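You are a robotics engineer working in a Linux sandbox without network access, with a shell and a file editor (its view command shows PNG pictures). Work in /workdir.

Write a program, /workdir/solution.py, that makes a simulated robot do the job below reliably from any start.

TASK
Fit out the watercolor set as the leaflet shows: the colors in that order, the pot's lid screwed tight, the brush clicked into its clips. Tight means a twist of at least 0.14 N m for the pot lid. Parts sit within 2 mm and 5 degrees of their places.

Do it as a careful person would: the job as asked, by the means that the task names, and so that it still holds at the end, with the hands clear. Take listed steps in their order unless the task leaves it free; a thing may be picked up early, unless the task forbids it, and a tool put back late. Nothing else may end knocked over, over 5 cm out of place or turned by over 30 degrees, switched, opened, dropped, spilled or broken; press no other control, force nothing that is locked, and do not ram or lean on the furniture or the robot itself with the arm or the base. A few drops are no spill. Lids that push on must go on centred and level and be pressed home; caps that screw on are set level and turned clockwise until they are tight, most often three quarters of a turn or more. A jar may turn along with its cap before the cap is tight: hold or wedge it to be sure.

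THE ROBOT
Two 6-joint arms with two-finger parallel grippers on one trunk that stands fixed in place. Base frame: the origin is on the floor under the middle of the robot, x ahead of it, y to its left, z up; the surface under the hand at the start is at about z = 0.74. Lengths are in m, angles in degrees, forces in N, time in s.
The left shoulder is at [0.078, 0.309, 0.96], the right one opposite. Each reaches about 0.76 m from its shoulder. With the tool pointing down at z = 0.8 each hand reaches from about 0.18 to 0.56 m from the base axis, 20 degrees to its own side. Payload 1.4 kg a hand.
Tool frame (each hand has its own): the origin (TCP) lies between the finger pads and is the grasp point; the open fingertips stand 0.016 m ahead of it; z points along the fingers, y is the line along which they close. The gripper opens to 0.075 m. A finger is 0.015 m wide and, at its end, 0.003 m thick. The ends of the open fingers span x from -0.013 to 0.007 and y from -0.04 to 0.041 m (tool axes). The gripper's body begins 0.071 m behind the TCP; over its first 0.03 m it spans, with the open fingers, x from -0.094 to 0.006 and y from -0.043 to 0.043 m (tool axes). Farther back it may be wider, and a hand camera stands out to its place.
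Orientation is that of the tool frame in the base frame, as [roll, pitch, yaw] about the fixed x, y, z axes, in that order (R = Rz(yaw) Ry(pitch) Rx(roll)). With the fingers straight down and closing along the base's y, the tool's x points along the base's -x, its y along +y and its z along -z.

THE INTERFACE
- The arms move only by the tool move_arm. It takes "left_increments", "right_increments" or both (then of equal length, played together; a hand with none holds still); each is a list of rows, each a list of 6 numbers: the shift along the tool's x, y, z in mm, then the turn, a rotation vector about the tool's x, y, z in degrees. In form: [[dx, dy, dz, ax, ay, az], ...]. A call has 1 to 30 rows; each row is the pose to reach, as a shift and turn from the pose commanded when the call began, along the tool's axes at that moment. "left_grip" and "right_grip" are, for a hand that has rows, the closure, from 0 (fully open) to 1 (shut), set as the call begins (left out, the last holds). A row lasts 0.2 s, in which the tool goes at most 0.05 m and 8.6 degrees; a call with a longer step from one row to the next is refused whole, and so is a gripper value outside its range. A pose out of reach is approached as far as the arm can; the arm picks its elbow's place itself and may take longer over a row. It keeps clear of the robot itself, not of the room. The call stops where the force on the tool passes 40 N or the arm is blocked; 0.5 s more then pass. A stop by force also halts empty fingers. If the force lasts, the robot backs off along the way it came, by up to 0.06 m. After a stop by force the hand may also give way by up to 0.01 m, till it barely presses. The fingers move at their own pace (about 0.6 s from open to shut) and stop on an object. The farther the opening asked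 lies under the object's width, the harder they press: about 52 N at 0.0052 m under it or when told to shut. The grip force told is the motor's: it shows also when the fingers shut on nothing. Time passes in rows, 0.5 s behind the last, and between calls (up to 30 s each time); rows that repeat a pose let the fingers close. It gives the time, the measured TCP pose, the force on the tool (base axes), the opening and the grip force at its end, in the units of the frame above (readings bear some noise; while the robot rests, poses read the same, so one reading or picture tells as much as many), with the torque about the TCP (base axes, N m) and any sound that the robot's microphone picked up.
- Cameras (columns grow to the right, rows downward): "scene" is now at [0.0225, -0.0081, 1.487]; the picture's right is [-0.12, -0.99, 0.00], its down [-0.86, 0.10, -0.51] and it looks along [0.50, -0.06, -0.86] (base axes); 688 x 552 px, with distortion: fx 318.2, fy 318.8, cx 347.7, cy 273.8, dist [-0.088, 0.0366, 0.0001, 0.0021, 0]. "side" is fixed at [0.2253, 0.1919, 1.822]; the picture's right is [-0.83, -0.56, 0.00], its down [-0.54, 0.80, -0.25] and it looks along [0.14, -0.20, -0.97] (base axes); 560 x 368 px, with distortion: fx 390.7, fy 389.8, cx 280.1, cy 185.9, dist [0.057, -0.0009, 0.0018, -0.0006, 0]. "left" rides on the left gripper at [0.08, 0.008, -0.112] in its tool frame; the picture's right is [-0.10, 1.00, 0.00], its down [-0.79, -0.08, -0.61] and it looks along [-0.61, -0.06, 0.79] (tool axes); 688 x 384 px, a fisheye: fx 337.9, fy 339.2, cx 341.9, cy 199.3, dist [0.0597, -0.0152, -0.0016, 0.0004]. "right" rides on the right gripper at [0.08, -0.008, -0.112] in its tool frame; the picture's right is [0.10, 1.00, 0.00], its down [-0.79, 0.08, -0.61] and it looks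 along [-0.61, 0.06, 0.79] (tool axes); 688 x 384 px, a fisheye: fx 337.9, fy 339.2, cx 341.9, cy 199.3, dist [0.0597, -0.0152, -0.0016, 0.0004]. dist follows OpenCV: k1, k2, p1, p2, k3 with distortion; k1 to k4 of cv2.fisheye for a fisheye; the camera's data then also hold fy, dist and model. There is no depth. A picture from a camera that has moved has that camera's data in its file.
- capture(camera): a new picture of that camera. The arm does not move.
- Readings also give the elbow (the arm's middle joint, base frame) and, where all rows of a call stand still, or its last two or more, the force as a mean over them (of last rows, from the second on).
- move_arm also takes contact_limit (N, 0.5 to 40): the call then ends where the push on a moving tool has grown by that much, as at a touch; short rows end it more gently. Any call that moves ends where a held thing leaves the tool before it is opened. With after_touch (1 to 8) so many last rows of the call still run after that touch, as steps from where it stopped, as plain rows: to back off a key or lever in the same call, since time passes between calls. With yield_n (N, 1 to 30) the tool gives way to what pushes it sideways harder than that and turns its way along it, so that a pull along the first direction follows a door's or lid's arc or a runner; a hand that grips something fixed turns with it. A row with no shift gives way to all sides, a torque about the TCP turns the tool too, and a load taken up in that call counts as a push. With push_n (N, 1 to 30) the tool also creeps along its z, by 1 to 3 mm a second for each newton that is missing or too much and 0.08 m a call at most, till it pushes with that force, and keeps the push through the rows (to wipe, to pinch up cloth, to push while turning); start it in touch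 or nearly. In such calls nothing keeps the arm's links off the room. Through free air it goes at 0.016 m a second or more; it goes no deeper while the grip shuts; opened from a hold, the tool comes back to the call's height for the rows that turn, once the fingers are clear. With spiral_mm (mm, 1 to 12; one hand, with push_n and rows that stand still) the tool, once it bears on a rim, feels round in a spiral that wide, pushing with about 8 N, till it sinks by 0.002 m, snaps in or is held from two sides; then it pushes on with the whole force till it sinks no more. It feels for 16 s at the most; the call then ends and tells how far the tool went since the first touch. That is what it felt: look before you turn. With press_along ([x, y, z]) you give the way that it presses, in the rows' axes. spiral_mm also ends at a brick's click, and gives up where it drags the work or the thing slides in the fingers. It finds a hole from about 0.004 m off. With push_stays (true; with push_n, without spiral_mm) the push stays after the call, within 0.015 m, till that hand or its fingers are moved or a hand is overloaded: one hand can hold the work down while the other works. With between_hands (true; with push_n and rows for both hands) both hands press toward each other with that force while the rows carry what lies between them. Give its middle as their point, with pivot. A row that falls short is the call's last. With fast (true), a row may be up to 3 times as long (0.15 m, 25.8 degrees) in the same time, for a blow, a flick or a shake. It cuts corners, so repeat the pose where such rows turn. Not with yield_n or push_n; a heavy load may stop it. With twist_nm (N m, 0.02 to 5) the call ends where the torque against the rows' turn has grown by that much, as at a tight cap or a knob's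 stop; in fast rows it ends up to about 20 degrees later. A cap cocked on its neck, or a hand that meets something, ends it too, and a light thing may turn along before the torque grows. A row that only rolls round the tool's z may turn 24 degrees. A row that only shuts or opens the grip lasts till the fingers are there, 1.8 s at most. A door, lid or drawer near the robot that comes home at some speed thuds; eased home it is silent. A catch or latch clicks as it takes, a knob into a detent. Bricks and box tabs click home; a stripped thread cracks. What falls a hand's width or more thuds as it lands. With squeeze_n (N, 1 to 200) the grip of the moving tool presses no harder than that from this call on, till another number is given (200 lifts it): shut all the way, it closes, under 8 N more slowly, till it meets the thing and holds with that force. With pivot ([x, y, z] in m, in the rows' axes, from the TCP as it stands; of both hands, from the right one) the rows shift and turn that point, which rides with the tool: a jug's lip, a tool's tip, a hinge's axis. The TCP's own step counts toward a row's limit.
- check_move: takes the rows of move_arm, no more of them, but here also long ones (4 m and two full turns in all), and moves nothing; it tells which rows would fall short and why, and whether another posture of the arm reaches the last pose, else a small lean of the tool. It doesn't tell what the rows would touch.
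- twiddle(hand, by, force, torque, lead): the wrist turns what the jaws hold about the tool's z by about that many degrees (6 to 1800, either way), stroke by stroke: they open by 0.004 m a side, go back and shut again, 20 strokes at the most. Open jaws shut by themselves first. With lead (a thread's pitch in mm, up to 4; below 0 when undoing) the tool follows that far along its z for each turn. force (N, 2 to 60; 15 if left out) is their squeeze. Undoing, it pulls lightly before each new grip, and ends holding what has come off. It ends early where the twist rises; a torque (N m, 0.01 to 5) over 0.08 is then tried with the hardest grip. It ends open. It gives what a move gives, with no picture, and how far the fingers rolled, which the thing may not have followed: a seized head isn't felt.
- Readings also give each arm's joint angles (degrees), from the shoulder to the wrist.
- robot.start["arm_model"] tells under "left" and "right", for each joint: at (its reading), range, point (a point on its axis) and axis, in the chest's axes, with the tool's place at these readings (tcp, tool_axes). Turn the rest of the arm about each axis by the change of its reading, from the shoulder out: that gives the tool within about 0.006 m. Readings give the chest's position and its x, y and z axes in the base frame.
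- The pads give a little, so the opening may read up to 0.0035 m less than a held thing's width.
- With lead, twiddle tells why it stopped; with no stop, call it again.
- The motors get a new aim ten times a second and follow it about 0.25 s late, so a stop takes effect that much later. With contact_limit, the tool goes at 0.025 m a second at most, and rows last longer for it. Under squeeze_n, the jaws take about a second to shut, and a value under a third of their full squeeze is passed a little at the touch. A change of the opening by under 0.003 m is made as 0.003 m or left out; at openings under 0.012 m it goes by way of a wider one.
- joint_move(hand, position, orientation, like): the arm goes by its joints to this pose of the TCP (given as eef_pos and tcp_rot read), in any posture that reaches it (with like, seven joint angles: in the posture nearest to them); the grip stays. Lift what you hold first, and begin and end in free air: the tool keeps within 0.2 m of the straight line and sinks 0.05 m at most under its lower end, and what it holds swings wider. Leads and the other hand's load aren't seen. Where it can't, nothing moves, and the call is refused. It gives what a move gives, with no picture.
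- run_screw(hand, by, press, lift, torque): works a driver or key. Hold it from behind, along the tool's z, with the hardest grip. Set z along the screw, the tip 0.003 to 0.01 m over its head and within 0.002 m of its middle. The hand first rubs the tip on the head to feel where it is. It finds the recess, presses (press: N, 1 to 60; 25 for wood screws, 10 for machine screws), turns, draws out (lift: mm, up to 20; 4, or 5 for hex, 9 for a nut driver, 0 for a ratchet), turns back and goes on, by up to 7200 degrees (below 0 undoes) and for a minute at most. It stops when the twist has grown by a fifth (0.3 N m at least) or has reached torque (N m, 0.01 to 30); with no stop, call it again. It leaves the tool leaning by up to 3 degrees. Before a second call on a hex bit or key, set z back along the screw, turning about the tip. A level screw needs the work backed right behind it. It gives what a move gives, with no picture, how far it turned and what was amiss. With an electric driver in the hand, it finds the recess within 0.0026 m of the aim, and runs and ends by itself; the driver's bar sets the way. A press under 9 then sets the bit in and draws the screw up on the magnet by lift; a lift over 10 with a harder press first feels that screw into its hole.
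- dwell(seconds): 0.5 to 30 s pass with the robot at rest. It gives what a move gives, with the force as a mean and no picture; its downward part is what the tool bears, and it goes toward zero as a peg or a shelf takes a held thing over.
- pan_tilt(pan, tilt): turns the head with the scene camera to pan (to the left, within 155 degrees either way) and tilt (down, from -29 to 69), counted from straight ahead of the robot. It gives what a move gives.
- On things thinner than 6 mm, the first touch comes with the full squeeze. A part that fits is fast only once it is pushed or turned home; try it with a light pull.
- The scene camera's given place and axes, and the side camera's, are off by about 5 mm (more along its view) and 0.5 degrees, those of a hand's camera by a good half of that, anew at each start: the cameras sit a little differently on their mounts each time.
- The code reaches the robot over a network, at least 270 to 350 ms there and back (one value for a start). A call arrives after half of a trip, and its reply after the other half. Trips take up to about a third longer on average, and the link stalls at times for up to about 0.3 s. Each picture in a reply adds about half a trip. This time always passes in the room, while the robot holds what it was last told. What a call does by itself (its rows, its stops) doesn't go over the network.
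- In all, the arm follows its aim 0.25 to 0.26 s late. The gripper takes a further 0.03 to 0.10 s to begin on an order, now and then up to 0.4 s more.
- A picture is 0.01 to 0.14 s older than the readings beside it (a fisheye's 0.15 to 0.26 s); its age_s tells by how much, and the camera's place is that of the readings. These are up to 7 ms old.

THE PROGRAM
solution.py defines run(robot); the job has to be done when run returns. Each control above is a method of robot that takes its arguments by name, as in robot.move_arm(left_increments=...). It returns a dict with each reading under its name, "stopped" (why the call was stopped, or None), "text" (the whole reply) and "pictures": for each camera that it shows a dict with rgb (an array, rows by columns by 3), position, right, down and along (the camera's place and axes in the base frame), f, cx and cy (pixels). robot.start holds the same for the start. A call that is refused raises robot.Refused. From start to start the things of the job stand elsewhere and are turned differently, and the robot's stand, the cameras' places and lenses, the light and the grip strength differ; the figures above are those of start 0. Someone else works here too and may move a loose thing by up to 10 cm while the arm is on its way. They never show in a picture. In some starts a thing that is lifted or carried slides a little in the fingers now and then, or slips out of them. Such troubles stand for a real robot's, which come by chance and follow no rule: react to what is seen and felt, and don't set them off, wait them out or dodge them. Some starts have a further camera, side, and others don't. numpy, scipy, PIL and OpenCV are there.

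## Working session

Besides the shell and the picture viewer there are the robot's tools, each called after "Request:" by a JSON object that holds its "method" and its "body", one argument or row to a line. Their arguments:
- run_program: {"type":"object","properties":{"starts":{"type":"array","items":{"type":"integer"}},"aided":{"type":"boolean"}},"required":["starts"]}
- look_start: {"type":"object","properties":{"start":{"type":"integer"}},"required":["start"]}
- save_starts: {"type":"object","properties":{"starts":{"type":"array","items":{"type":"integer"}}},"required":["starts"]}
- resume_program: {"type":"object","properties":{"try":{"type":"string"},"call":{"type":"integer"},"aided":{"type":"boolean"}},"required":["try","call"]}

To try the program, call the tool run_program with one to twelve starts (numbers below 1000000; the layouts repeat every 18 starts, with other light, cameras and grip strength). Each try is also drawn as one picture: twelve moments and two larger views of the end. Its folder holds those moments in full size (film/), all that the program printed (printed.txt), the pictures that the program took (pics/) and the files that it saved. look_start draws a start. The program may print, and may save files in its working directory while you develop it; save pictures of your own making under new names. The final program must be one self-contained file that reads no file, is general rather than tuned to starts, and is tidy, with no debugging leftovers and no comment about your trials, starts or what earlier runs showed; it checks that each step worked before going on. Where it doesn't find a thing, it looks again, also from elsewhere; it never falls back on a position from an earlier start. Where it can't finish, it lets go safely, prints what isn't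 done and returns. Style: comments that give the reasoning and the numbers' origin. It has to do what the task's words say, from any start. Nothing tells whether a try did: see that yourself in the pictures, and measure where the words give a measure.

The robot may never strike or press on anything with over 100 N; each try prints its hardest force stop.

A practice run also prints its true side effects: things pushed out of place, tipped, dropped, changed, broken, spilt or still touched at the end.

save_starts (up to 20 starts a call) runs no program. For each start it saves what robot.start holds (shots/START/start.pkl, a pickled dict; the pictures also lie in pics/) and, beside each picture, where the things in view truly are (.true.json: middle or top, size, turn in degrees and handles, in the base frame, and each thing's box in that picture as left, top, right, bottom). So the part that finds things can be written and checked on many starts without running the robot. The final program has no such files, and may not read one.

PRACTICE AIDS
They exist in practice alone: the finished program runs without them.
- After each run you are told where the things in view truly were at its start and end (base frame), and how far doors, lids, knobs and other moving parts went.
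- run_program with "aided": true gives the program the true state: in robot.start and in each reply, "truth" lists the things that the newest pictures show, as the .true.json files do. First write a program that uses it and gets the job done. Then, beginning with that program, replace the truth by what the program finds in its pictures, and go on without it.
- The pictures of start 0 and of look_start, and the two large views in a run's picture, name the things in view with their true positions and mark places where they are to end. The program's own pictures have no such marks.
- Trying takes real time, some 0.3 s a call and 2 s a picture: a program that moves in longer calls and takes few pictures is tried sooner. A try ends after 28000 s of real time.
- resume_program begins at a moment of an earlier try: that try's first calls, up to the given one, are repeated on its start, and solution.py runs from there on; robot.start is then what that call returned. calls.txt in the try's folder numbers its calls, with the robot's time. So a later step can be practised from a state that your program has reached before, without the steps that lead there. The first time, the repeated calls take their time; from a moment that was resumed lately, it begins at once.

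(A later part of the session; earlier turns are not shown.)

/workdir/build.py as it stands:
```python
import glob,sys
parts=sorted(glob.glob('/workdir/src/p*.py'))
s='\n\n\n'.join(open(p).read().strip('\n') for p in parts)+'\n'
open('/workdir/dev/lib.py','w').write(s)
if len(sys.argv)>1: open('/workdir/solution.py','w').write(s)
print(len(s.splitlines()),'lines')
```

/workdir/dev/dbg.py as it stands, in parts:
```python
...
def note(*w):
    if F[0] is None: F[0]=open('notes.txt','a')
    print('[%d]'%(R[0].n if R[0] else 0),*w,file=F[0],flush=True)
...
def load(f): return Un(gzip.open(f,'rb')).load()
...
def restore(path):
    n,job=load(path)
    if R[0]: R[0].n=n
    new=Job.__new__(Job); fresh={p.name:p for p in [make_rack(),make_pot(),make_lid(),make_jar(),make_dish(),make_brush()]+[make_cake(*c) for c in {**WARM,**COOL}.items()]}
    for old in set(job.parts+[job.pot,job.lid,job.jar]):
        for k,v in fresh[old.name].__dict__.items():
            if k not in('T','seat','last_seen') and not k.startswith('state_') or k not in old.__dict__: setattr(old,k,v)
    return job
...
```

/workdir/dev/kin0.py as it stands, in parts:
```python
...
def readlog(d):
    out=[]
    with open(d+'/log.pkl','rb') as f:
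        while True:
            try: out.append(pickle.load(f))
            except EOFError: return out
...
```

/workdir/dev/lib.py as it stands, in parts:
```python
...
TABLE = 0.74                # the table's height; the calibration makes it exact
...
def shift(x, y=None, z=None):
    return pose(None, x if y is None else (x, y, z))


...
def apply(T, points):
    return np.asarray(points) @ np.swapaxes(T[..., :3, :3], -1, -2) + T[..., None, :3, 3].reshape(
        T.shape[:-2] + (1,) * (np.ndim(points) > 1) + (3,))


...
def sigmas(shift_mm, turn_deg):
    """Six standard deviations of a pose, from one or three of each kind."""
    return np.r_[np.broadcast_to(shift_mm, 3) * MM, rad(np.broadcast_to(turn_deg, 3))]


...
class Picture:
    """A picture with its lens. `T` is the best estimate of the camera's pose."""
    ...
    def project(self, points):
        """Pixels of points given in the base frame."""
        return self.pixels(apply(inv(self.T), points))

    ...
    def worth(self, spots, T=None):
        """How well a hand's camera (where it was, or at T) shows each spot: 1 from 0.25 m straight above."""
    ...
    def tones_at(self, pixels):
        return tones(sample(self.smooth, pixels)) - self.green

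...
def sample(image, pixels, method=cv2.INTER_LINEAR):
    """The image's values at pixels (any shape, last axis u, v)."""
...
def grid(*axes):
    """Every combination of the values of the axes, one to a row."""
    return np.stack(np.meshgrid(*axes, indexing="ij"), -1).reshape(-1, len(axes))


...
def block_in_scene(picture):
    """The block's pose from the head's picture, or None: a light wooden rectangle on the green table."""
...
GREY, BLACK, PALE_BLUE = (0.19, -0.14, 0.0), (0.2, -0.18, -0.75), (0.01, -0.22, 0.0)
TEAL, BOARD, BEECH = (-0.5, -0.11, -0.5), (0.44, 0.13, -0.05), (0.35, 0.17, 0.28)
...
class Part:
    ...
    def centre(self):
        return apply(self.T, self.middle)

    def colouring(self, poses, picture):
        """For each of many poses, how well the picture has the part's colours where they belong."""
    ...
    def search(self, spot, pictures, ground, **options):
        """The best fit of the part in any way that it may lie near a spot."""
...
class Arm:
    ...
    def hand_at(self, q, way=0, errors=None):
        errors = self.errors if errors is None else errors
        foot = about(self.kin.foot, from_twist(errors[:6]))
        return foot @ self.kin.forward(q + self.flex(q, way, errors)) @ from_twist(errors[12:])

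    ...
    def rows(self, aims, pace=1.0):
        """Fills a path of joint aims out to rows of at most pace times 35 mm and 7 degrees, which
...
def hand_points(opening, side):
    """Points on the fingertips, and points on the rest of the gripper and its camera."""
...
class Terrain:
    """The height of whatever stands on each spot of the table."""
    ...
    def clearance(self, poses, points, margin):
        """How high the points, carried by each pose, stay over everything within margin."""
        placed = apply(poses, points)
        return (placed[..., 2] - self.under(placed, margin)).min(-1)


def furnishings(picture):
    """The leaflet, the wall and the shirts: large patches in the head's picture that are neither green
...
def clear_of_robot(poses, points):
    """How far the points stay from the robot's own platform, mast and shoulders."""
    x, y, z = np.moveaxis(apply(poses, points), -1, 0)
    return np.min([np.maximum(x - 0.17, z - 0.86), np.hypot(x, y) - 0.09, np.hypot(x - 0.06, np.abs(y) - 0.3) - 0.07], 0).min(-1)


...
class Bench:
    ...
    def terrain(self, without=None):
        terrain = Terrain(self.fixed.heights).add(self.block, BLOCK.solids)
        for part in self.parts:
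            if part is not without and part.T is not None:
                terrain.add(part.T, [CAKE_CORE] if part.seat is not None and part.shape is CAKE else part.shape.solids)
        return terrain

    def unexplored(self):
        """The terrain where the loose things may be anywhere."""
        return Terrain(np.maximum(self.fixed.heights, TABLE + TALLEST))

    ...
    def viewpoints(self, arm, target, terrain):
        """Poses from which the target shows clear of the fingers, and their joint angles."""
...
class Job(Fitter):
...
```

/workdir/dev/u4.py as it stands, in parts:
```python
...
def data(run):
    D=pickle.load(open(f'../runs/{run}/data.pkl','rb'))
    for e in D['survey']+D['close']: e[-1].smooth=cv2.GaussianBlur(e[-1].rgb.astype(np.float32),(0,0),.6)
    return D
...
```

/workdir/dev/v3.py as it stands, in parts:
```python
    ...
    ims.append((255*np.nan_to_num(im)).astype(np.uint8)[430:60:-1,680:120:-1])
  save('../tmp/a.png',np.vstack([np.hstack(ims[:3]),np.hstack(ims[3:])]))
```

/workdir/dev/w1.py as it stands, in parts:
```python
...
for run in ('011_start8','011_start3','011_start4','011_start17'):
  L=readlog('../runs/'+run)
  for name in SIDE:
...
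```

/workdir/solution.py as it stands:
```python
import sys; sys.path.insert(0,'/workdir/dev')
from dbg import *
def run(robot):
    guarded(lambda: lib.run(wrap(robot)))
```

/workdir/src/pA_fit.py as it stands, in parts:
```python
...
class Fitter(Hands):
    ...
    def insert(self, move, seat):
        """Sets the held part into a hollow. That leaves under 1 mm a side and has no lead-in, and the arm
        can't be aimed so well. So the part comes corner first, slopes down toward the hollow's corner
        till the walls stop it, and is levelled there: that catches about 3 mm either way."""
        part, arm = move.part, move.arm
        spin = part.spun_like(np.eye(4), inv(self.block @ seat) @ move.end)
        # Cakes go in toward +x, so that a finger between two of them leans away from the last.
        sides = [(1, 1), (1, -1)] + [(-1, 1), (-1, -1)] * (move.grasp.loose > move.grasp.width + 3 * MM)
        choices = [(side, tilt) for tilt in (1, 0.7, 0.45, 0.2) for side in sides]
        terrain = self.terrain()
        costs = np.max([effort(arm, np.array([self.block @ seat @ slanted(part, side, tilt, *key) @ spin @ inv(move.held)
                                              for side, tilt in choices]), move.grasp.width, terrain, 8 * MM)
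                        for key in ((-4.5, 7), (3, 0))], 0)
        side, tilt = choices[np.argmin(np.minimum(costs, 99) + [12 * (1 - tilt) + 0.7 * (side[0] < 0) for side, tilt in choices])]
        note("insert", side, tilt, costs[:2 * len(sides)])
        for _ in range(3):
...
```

```bash
cd /workdir; sed -i 's/\[(-1, 1), (-1, -1)\] \* (move.grasp.loose > move.grasp.width + 3 \* MM)/([(-1, 1), (-1, -1)] if move.grasp.loose > move.grasp.width + 3 * MM else [])/' src/pA_fit.py; python build.py; cat > dev/x2.py <<'E'
from dbg import *
import glob,sys
d='../runs/'+sys.argv[1]; job=restore(sorted(glob.glob(d+'/ck_*'))[0])
pics=[load(f)[0] for f in sorted(glob.glob(d+'/raw/*survey*'))]
for p in pics: p.green=job.arms[0 if p.lens_side>0 else 1].green if hasattr(p,'lens_side') else job.arms[int(pics.index(p)>=7)].green
spots=grid(Terrain.XS,Terrain.YS,[TABLE+.012]); tot=np.zeros((len(spots),3)); W=np.zeros(len(spots))+1e-9
for p in pics:
    w=p.worth(spots)**4; tot+=w[:,None]*sample(p.smooth,p.project(spots)); W+=w
im=(255*(tot/W[:,None]/255)**.7).reshape(500,800,3).astype(np.uint8)
im[cv2.morphologyEx(job.top.astype(np.uint8),cv2.MORPH_GRADIENT,np.ones((2,2),np.uint8))>0]=(255,0,0)
im[cv2.morphologyEx(job.terrain().heights,cv2.MORPH_GRADIENT,np.ones((2,2),np.uint8))>0]=(0,255,255)
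cv2.imwrite('../tmp/a.png',cv2.resize(im[50:450,100:700][::-1,::-1,::-1],None,fx=2,fy=2))
E
cd dev; python x2.py 020_start11
```

```text
2230 lines
```

View /workdir/tmp/a.png

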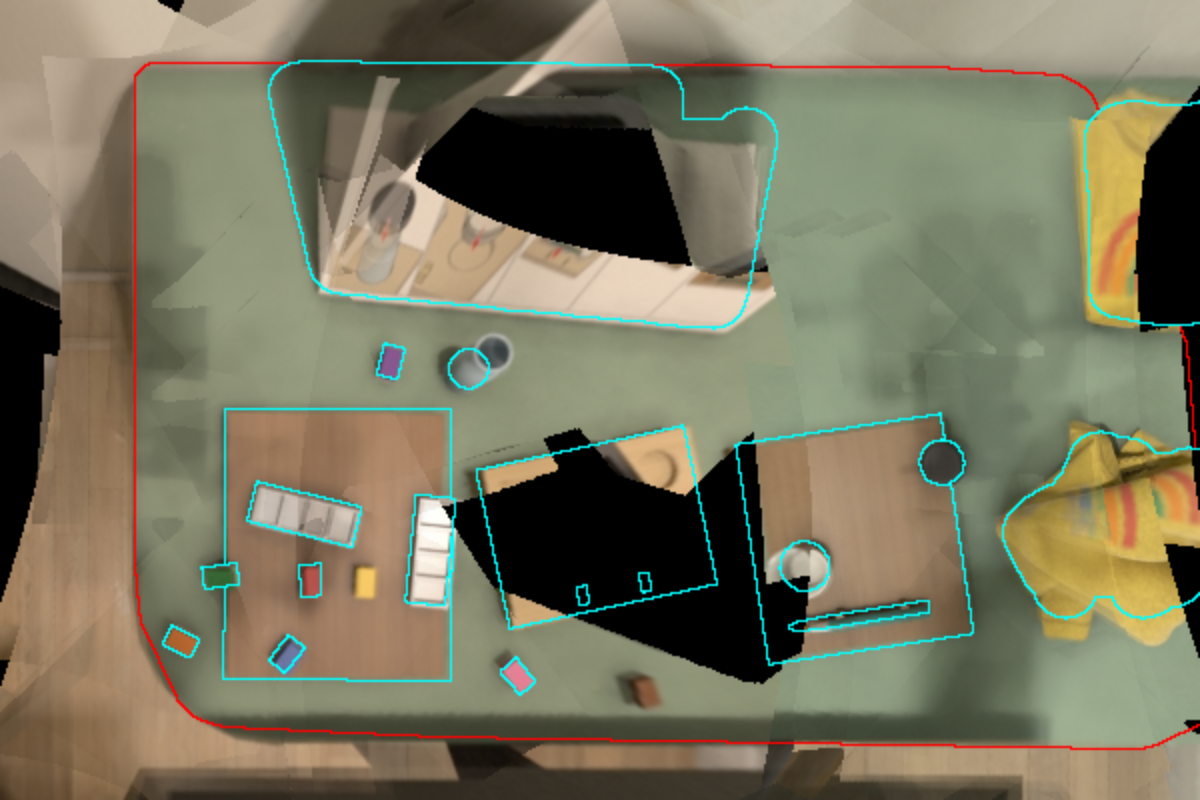

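```bash
cd /workdir; cat > dev/x3.py <<'E'
from dbg import *
import glob,sys
np.set_printoptions(precision=2)
for run in sys.argv[1:]:
    d='../runs/'+run; job=restore(sorted(glob.glob(d+'/ck_*'))[0])
    pics=[load(f)[0] for f in sorted(glob.glob(d+'/raw/*survey*'))]
    for i,p in enumerate(pics): p.green=job.arms[int(i>=7)].green
    print(run,[a.green for a in job.arms])
    if '11' in run:
        job.rows[0][0].T=shift(.3178,.2345,.747); job.rows[1][3].T=shift(.206,-.052,.74)
    for c in job.rows[0]+job.rows[1]:
        if c.T is None: continue
        spot=c.centre; worth=np.array([p.worth(spot[None])[0] for p in pics]); views=[pics[i] for i in np.argsort(-worth)[:5] if worth[i]>=.25*worth.max()]
        f=c.search(spot,views,job.terrain(c) if 0 else job.fixed,wobble=sigmas(1.5,.3))
        print(c.name,'%.2f %.2f'%(f.merit,f.support),c.paint[0,6:],[ (np.median(p.tones_at(p.project(apply(f.T,grid([-.003,0,.003],[-.006,0,.006],[.0133])))),0),round(float(c.colouring(f.T[None],p)[0]),2),round(h[0]/(h[1]+1),2).item()) for p,h in zip(views[:3],f.hits)])
E
cd dev; python x3.py 020_start11 020_start3 | sed 's/array//g'
```

```text
020_start11 [([-0.05,  0.29,  4.72]), ([-0.15,  0.28,  4.58])]
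yellow cake 0.31 0.74 [ 0.38  1.5  -0.05] [(([0.33, 0.54, 0.34]), 0.05, 0.65), (([0.34, 0.72, 0.26]), 0.12, 0.7), (([0.35, 0.91, 0.15]), 0.23, 0.85)]
orange cake 0.55 0.79 [ 0.84  0.8  -0.15] [(([ 0.92,  1.11, -1.36]), 0.13, 0.85), (([ 0.84,  0.71, -0.09]), 0.74, 0.81), (([ 0.85,  0.58, -0.37]), 0.53, 0.76)]
red cake 0.58 0.79 [ 1.42 -0.12 -0.38] [(([ 1.47, -0.11, -1.07]), 0.56, 0.64), (([ 0.89, -0.16, -0.02]), 0.18, 0.89), (([ 1.12, -0.16, -0.2 ]), 0.51, 0.81)]
pink cake 0.72 0.76 [ 0.87 -0.51  0.2 ] [(([ 0.85, -0.5 ,  0.22]), 0.76, 0.78), (([ 0.89, -0.52,  0.16]), 0.61, 0.76)]
purple cake 0.74 0.78 [ 0.62 -0.93 -0.15] [(([ 0.64, -0.96, -0.23]), 0.81, 0.84), (([ 0.65, -0.97, -0.27]), 0.68, 0.75), (([ 0.64, -0.96, -0.15]), 0.63, 0.78)]
blue cake 0.62 0.84 [-0.27 -0.84 -0.33] [(([-0.01, -0.65, -0.09]), 0.25, 0.91), (([-0.11, -0.73, -0.03]), 0.42, 0.82), (([-0.23, -0.82, -0.35]), 0.66, 0.79)]
green cake 0.67 0.81 [-0.57  0.46 -0.5 ] [(([-0.88,  0.86, -1.87]), 0.04, 0.73), (([-0.75,  0.57, -0.65]), 0.65, 0.81), (([-0.81,  0.62, -0.86]), 0.57, 0.81)]
brown cake 0.62 0.85 [ 0.62  0.25 -0.5 ] [(([ 0.64,  0.27, -0.64]), 0.45, 0.9)]
020_start3 [([-0.2 ,  0.14,  4.53]), ([-0.19,  0.16,  4.54])]
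yellow cake 0.57 0.76 [ 0.38  1.5  -0.05] [(([0.38, 1.08, 0.25]), 0.42, 0.65), (([0.36, 0.68, 0.42]), 0.08, 0.69), (([0.37, 0.93, 0.34]), 0.2, 0.77)]
orange cake 0.72 0.81 [ 0.84  0.8  -0.15] [(([ 0.86,  0.66, -0.08]), 0.73, 0.89), (([ 0.86,  0.74, -0.12]), 0.61, 0.82), (([ 0.86,  0.68, -0.14]), 0.57, 0.78)]
red cake 0.54 0.79 [ 1.42 -0.12 -0.38] [(([ 0.99, -0.17,  0.11]), 0.21, 0.79), (([ 0.89, -0.17,  0.21]), 0.11, 0.83), (([ 1.54, -0.16, -0.39]), 0.78, 0.75)]
pink cake 0.77 0.78 [ 0.87 -0.51  0.2 ] [(([ 0.79, -0.44,  0.37]), 0.79, 0.61), (([ 0.9 , -0.51,  0.22]), 0.83, 0.75), (([ 0.89, -0.5 ,  0.26]), 0.7, 0.9)]
purple cake 0.73 0.87 [ 0.62 -0.93 -0.15] [(([ 0.72, -1.06, -0.28]), 0.68, 0.84), (([ 0.61, -0.92, -0.16]), 0.58, 0.88), (([ 0.62, -0.92, -0.15]), 0.57, 0.92)]
blue cake 0.73 0.83 [-0.27 -0.84 -0.33] [(([-0.25, -0.83, -0.03]), 0.64, 0.88), (([-0.37, -0.89, -0.22]), 0.75, 0.76), (([-0.26, -0.83, -0.13]), 0.53, 0.88)]
green cake 0.55 0.75 [-0.57  0.46 -0.5 ] [(([-0.25,  0.19,  0.05]), 0.22, 0.77), (([-0.29,  0.23, -0.05]), 0.21, 0.67), (([-0.28,  0.23, -0.05]), 0.21, 0.72)]
brown cake 0.63 0.75 [ 0.62  0.25 -0.5 ] [(([ 0.55,  0.08, -0.25]), 0.4, 0.76), (([ 0.63,  0.26, -0.3 ]), 0.67, 0.76)]
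```

```bash
cd /workdir; cat > dev/x4.py <<'E'
from dbg import *
import glob,sys
A=np.full((800,800,3),255,np.uint8); B=A.copy(); data=[]
COL=dict(yellow=(0,200,220),orange=(0,120,255),red=(0,0,220),pink=(200,120,255),purple=(160,0,130),blue=(220,80,0),green=(0,150,0),brown=(20,50,90))
for d in sorted(glob.glob('../runs/020_*')):
    if not glob.glob(d+'/ck_*'): continue
    job=restore(sorted(glob.glob(d+'/ck_*'))[0])
    pics=[load(f)[0] for f in sorted(glob.glob(d+'/raw/*survey*'))]
    for i,p in enumerate(pics): p.green=job.arms[int(i>=7)].green
    if '11' in d: job.rows[0][0].T=shift(.3178,.2345,.747)
    for c in job.rows[0]+job.rows[1]:
        if c.T is None: continue
        for p in pics:
            if p.worth(c.centre[None])[0]<.35: continue
            for name,pts in(('top',grid([-.003,0,.003],[-.006,0,.006],[.0133])),):
                t=np.median(p.tones_at(p.project(apply(c.T,pts))),0)-(GREY[0],GREY[1],0); k=c.name.split()[0]; data.append((k,t))
                cv2.circle(A,(int(330+t[0]*230),int(520-t[1]*230)),3,COL[k],-1)
                cv2.circle(B,(int(np.hypot(*t[:2])*330),int(250-t[2]*250)),3,COL[k],-1)
for n,t in dict(T=(0,0,0),B=BOARD,W=BEECH,G=GREY,Te=TEAL).items():
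    t=np.array(t)-(GREY[0],GREY[1],0); cv2.putText(A,n,(int(330+t[0]*230)-5,int(520-t[1]*230)+5),0,.5,(0,0,0),2);cv2.putText(B,n,(int(np.hypot(*t[:2])*330),int(250-t[2]*250)),0,.5,(0,0,0),2)
cv2.imwrite('../tmp/a.png',np.hstack([A,B]))
E
cd dev; python x4.py; cat > x5.py <<'E'
from dbg import *
from kin0 import readlog
import json,glob
from PIL import Image
d='../runs/020_start5'; L=readlog(d)
class FR:
    start=L[0][2]
job=Job(FR()); c=dict([l for l in L if l[0]=='capture'][0][2]['pictures']['scene']); c['rgb']=np.array(Image.open(sorted(glob.glob(d+'/pics/*scene.png'))[-1]))
sc=Picture(c); job.block=block_in_scene(sc).T; job.fixed=furnishings(sc)
arm=job.arms[0]; arm.note([l for l in L if l[0]=='joint_move'][0][2]); ter=job.unexplored()
poses,q=job.viewpoints(arm,job.block[:3,3],ter); i=np.abs(q-np.median(q,0)).sum(1).argmin()
print(poses[i]*1e3,np.degrees(q[i]),np.degrees(arm.q)); pts=np.vstack(hand_points(.075,1))
acr=arm.q+np.linspace(0,1,12)[:,None]*(q[i]-arm.q); P_=arm.hand_at(acr); print(ter.clearance(P_,pts,.008)*1e3,clear_of_robot(P_,pts)*1e3,P_[:,:3,3]*1e3)
im=sample(sc.smooth,sc.project(grid(Terrain.XS,Terrain.YS,[TABLE]))).reshape(500,800,3).astype(np.uint8); im[cv2.morphologyEx(job.fixed.heights,cv2.MORPH_GRADIENT,np.ones((2,2),np.uint8))>0]=(0,255,255); cv2.imwrite('../tmp/b.png',im[::-1,::-1,::-1])
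E
python x5.py
```

```text
[[-696.4  707.1  122.8  405.6]
 [ 696.4  707.1 -122.8   34.4]
 [-173.6    0.  -984.8  851.3]
 [   0.     0.     0.  1000. ]] [37.7 40.7 77.7 51.4 88.3 -7.1] [-50.5   5.  101.5  72.9  91.2  -0.9]
[152.8 146.1 138.5 130.1 120.9 110.9 100.1  88.4  76.   62.9  49.   34.5] [ 76.6  86.7  98.7 124.4 140.  155.3 149.3 153.8 153.2 156.  152.1 141.1] [[219.1 499.4 969.2]
 [259.  487.2 962.4]
 [298.1 467.4 954.8]
 [335.2 440.1 946.4]
 [368.7 405.6 937.3]
 [397.2 364.3 927.3]
 [419.6 317.  916.5]
 [434.6 264.9 905. ]
 [441.3 209.  892.7]
 [439.  151.  879.6]
 [427.2  92.2 865.8]
 [405.6  34.4 851.3]]
```

View /workdir/tmp/a.png

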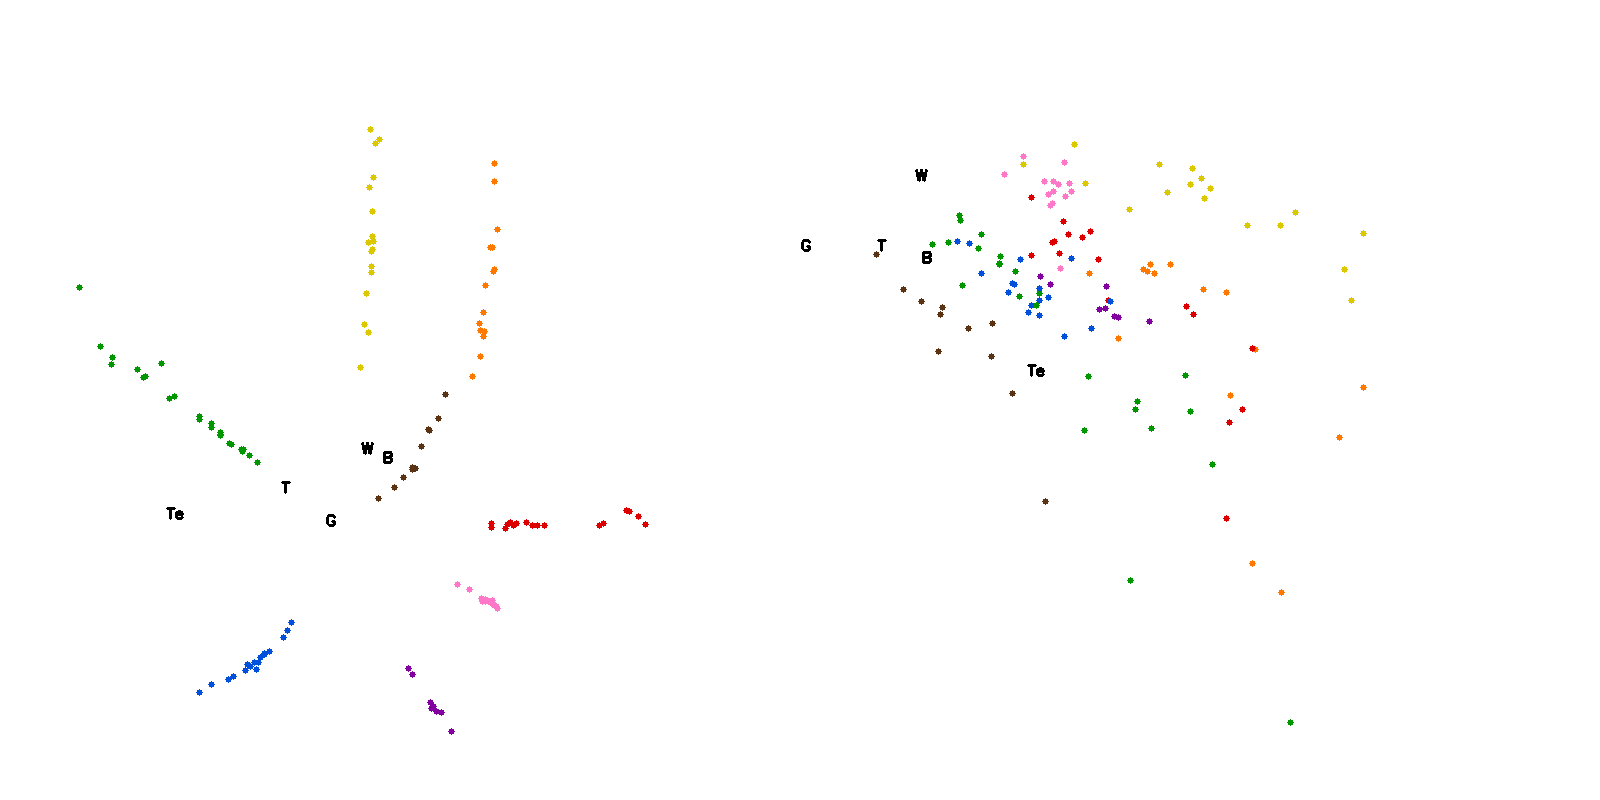

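```bash
cd /workdir && ls && wc -l src/*.py && ls runs | tail -20 && cat build.py && cat dev/full.py && cat dev/dbg.py
```

```text
build.py
dev
pics
runs
shots
solution.py
src
start0
tmp
   248 src/p1_base.py
   253 src/p2_shape.py
    81 src/p3_models.py
    51 src/p3b_grasps.py
    67 src/p4_find.py
   254 src/p4b_parts.py
    73 src/p5_kin.py
   216 src/p6_arm.py
   115 src/p7_terrain.py
   122 src/p7b_plan.py
   211 src/p8_bench.py
   160 src/p9_hands.py
   245 src/pA_fit.py
   110 src/pB_job.py
  2206 total
009_start11
010_start11
011_start17
011_start3
011_start4
011_start8
012_start8
013_start8
014_start8
015_start8
016_start8
017_start8
018_start8
019_start13
020_start11
020_start14
020_start17
020_start3
020_start5
020_start8
import glob,sys
parts=sorted(glob.glob('/workdir/src/p*.py'))
s='\n\n\n'.join(open(p).read().strip('\n') for p in parts)+'\n'
open('/workdir/dev/lib.py','w').write(s)
if len(sys.argv)>1: open('/workdir/solution.py','w').write(s)
print(len(s.splitlines()),'lines')
import sys; sys.path.insert(0,'/workdir/dev')
from dbg import *
def run(robot):
    guarded(lambda: lib.run(wrap(robot)))
"""development harness: logging, overlays, checkpoints"""
import lib, pickle, cv2, numpy as np, time, os, gzip, traceback
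from lib import *
from kin0 import Log
np.set_printoptions(precision=1,suppress=True,linewidth=220)
F=[None]; R=[None]; T0=time.time()
def note(*w):
    if F[0] is None: F[0]=open('notes.txt','a')
    print('[%d]'%(R[0].n if R[0] else 0),*w,file=F[0],flush=True)
NAMES={id(getattr(lib,n)):n for n in('BLOCK','RACK','CAKE','POT','LID','DISH','BRUSH','JAR')}
for n in ('BLOCK','RACK','CAKE','POT','LID','DISH','BRUSH','JAR'):
    lib.__dict__.update({'_S%s%d'%(n,k):s for k,s in enumerate(getattr(lib,n).solids)}); NAMES.update({id(s):'_S%s%d'%(n,k) for k,s in enumerate(getattr(lib,n).solids)})
for k,v in FINGER_SOLIDS.items():
    for i,s in enumerate(v): lib.__dict__['_F%d%d'%(k,i)]=s; NAMES[id(s)]='_F%d%d'%(k,i)
def _get(p): 
    d={k:v for k,v in p.__dict__.items() if k not in('smooth','grain','open_view')}; return d
def _set(p,d): p.__dict__.update(d); p.smooth=cv2.GaussianBlur(p.rgb.astype(np.float32),(0,0),.6)
Picture.__getstate__=_get; Picture.__setstate__=_set
Picture.__copy__=lambda p:(lambda q:(q.__dict__.update(p.__dict__),q)[1])(Picture.__new__(Picture))
Terrain.__getstate__=lambda t:dict(heights=t.heights,grown={})
class P(pickle.Pickler):
    def persistent_id(s,o):
        if isinstance(o,Log): return 'robot'
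        return NAMES.get(id(o))
class Un(pickle.Unpickler):
    def persistent_load(s,k): return R[0] if k=='robot' else getattr(lib,k)
def dump(o,f):
    with gzip.open(f,'wb',1) as h: P(h).dump(o)
def load(f): return Un(gzip.open(f,'rb')).load()
def draw(p,items,k=2):
    im=cv2.resize(p.rgb,None,fx=k,fy=k,interpolation=cv2.INTER_CUBIC); im=np.clip(255*(im/255.)**.75,0,255).astype(np.uint8)
    for it,col in zip(items,((255,0,255),(0,255,255),(255,255,0),(255,0,0))):
        pts=find_edges(it[0],it[1],p,2,it[2] if len(it)>2 else ())[0]
        for u in p.project(apply(it[1],pts)) if len(pts) else []:
            cv2.circle(im,tuple(np.round(((u+.5)*k-.5)*16).astype(int).tolist()),12,col,-1,cv2.LINE_AA,4)
    return im
def show(tag,p,*items):
    os.makedirs('raw',exist_ok=True); dump((p,items,R[0].last.get('truth')),'raw/%04d_%s.pkl'%(R[0].n,tag))
def wrap(robot):
    R[0]=Log(robot); return R[0]
def mark(job,name):
    dump((R[0].n,job),'ck_%04d.pkl'%R[0].n); note('MARK',name,'real %.0f'%(time.time()-T0),'clock',R[0].__dict__.get('clock'))
def restore(path):
    n,job=load(path)
    if R[0]: R[0].n=n
    new=Job.__new__(Job); fresh={p.name:p for p in [make_rack(),make_pot(),make_lid(),make_jar(),make_dish(),make_brush()]+[make_cake(*c) for c in {**WARM,**COOL}.items()]}
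    for old in set(job.parts+[job.pot,job.lid,job.jar]):
        for k,v in fresh[old.name].__dict__.items():
            if k not in('T','seat','last_seen') and not k.startswith('state_') or k not in old.__dict__: setattr(old,k,v)
    return job
KEY={'rack':'pan rack','cake':'watercolor cake','pot':'water pot','lid':'pot lid','dish':'mixing dish','brush':'travel brush'}
def truth(job,part,seat):
    """nearest true thing of that kind, in the true block frame"""
    tr=R[0].last.get('truth')
    if not tr: return
    b=[t for t in tr if 'block' in t['name']]
    if not b: return
    b=b[0]; B=shift(*b['centre'][:2],.74)@rz(b['yaw']); want=apply(seat,part.middle if part.shape is not JAR else (0,0,.023))
    if part.shape is BRUSH: want=np.array([-.010,-.064,.028])
    c=[(apply(inv(B),np.array(t['centre']))-want,t) for t in tr if KEY[part.name.split()[-1]]==t['name']]
    if c:
        d,t=min(c,key=lambda e:np.linalg.norm(e[0])); note('TRUE',part.name,d*1e3,'tilt',t['tilt'],'yaw',round((t['yaw']-b['yaw']+90)%180-90,1),t['foot_top_z'])
lib.note=note; lib.show=show; lib.truth=truth; lib.mark=mark
def tr(*names):
    for t in R[0].last.get('truth') or []:
        if any(n in t['name'] for n in names) and 'board' not in t['name']: note('   T',t['name'],t['centre'],'yaw',t['yaw'],'tilt',t['tilt'],t['foot_top_z'],{k:v for k,v in t.items() if k not in('name','centre','yaw','tilt','foot_top_z','box','size')} or '')
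def extra(reply):
    return [l for l in reply['text'].split('\n') if not l.startswith(('left_','right_','clock','chest','head','right joints','left joints'))]
def guarded(f):
    try: f()
    except Exception: note('CRASH',traceback.format_exc())
    note('END real %.0f'%(time.time()-T0))
```

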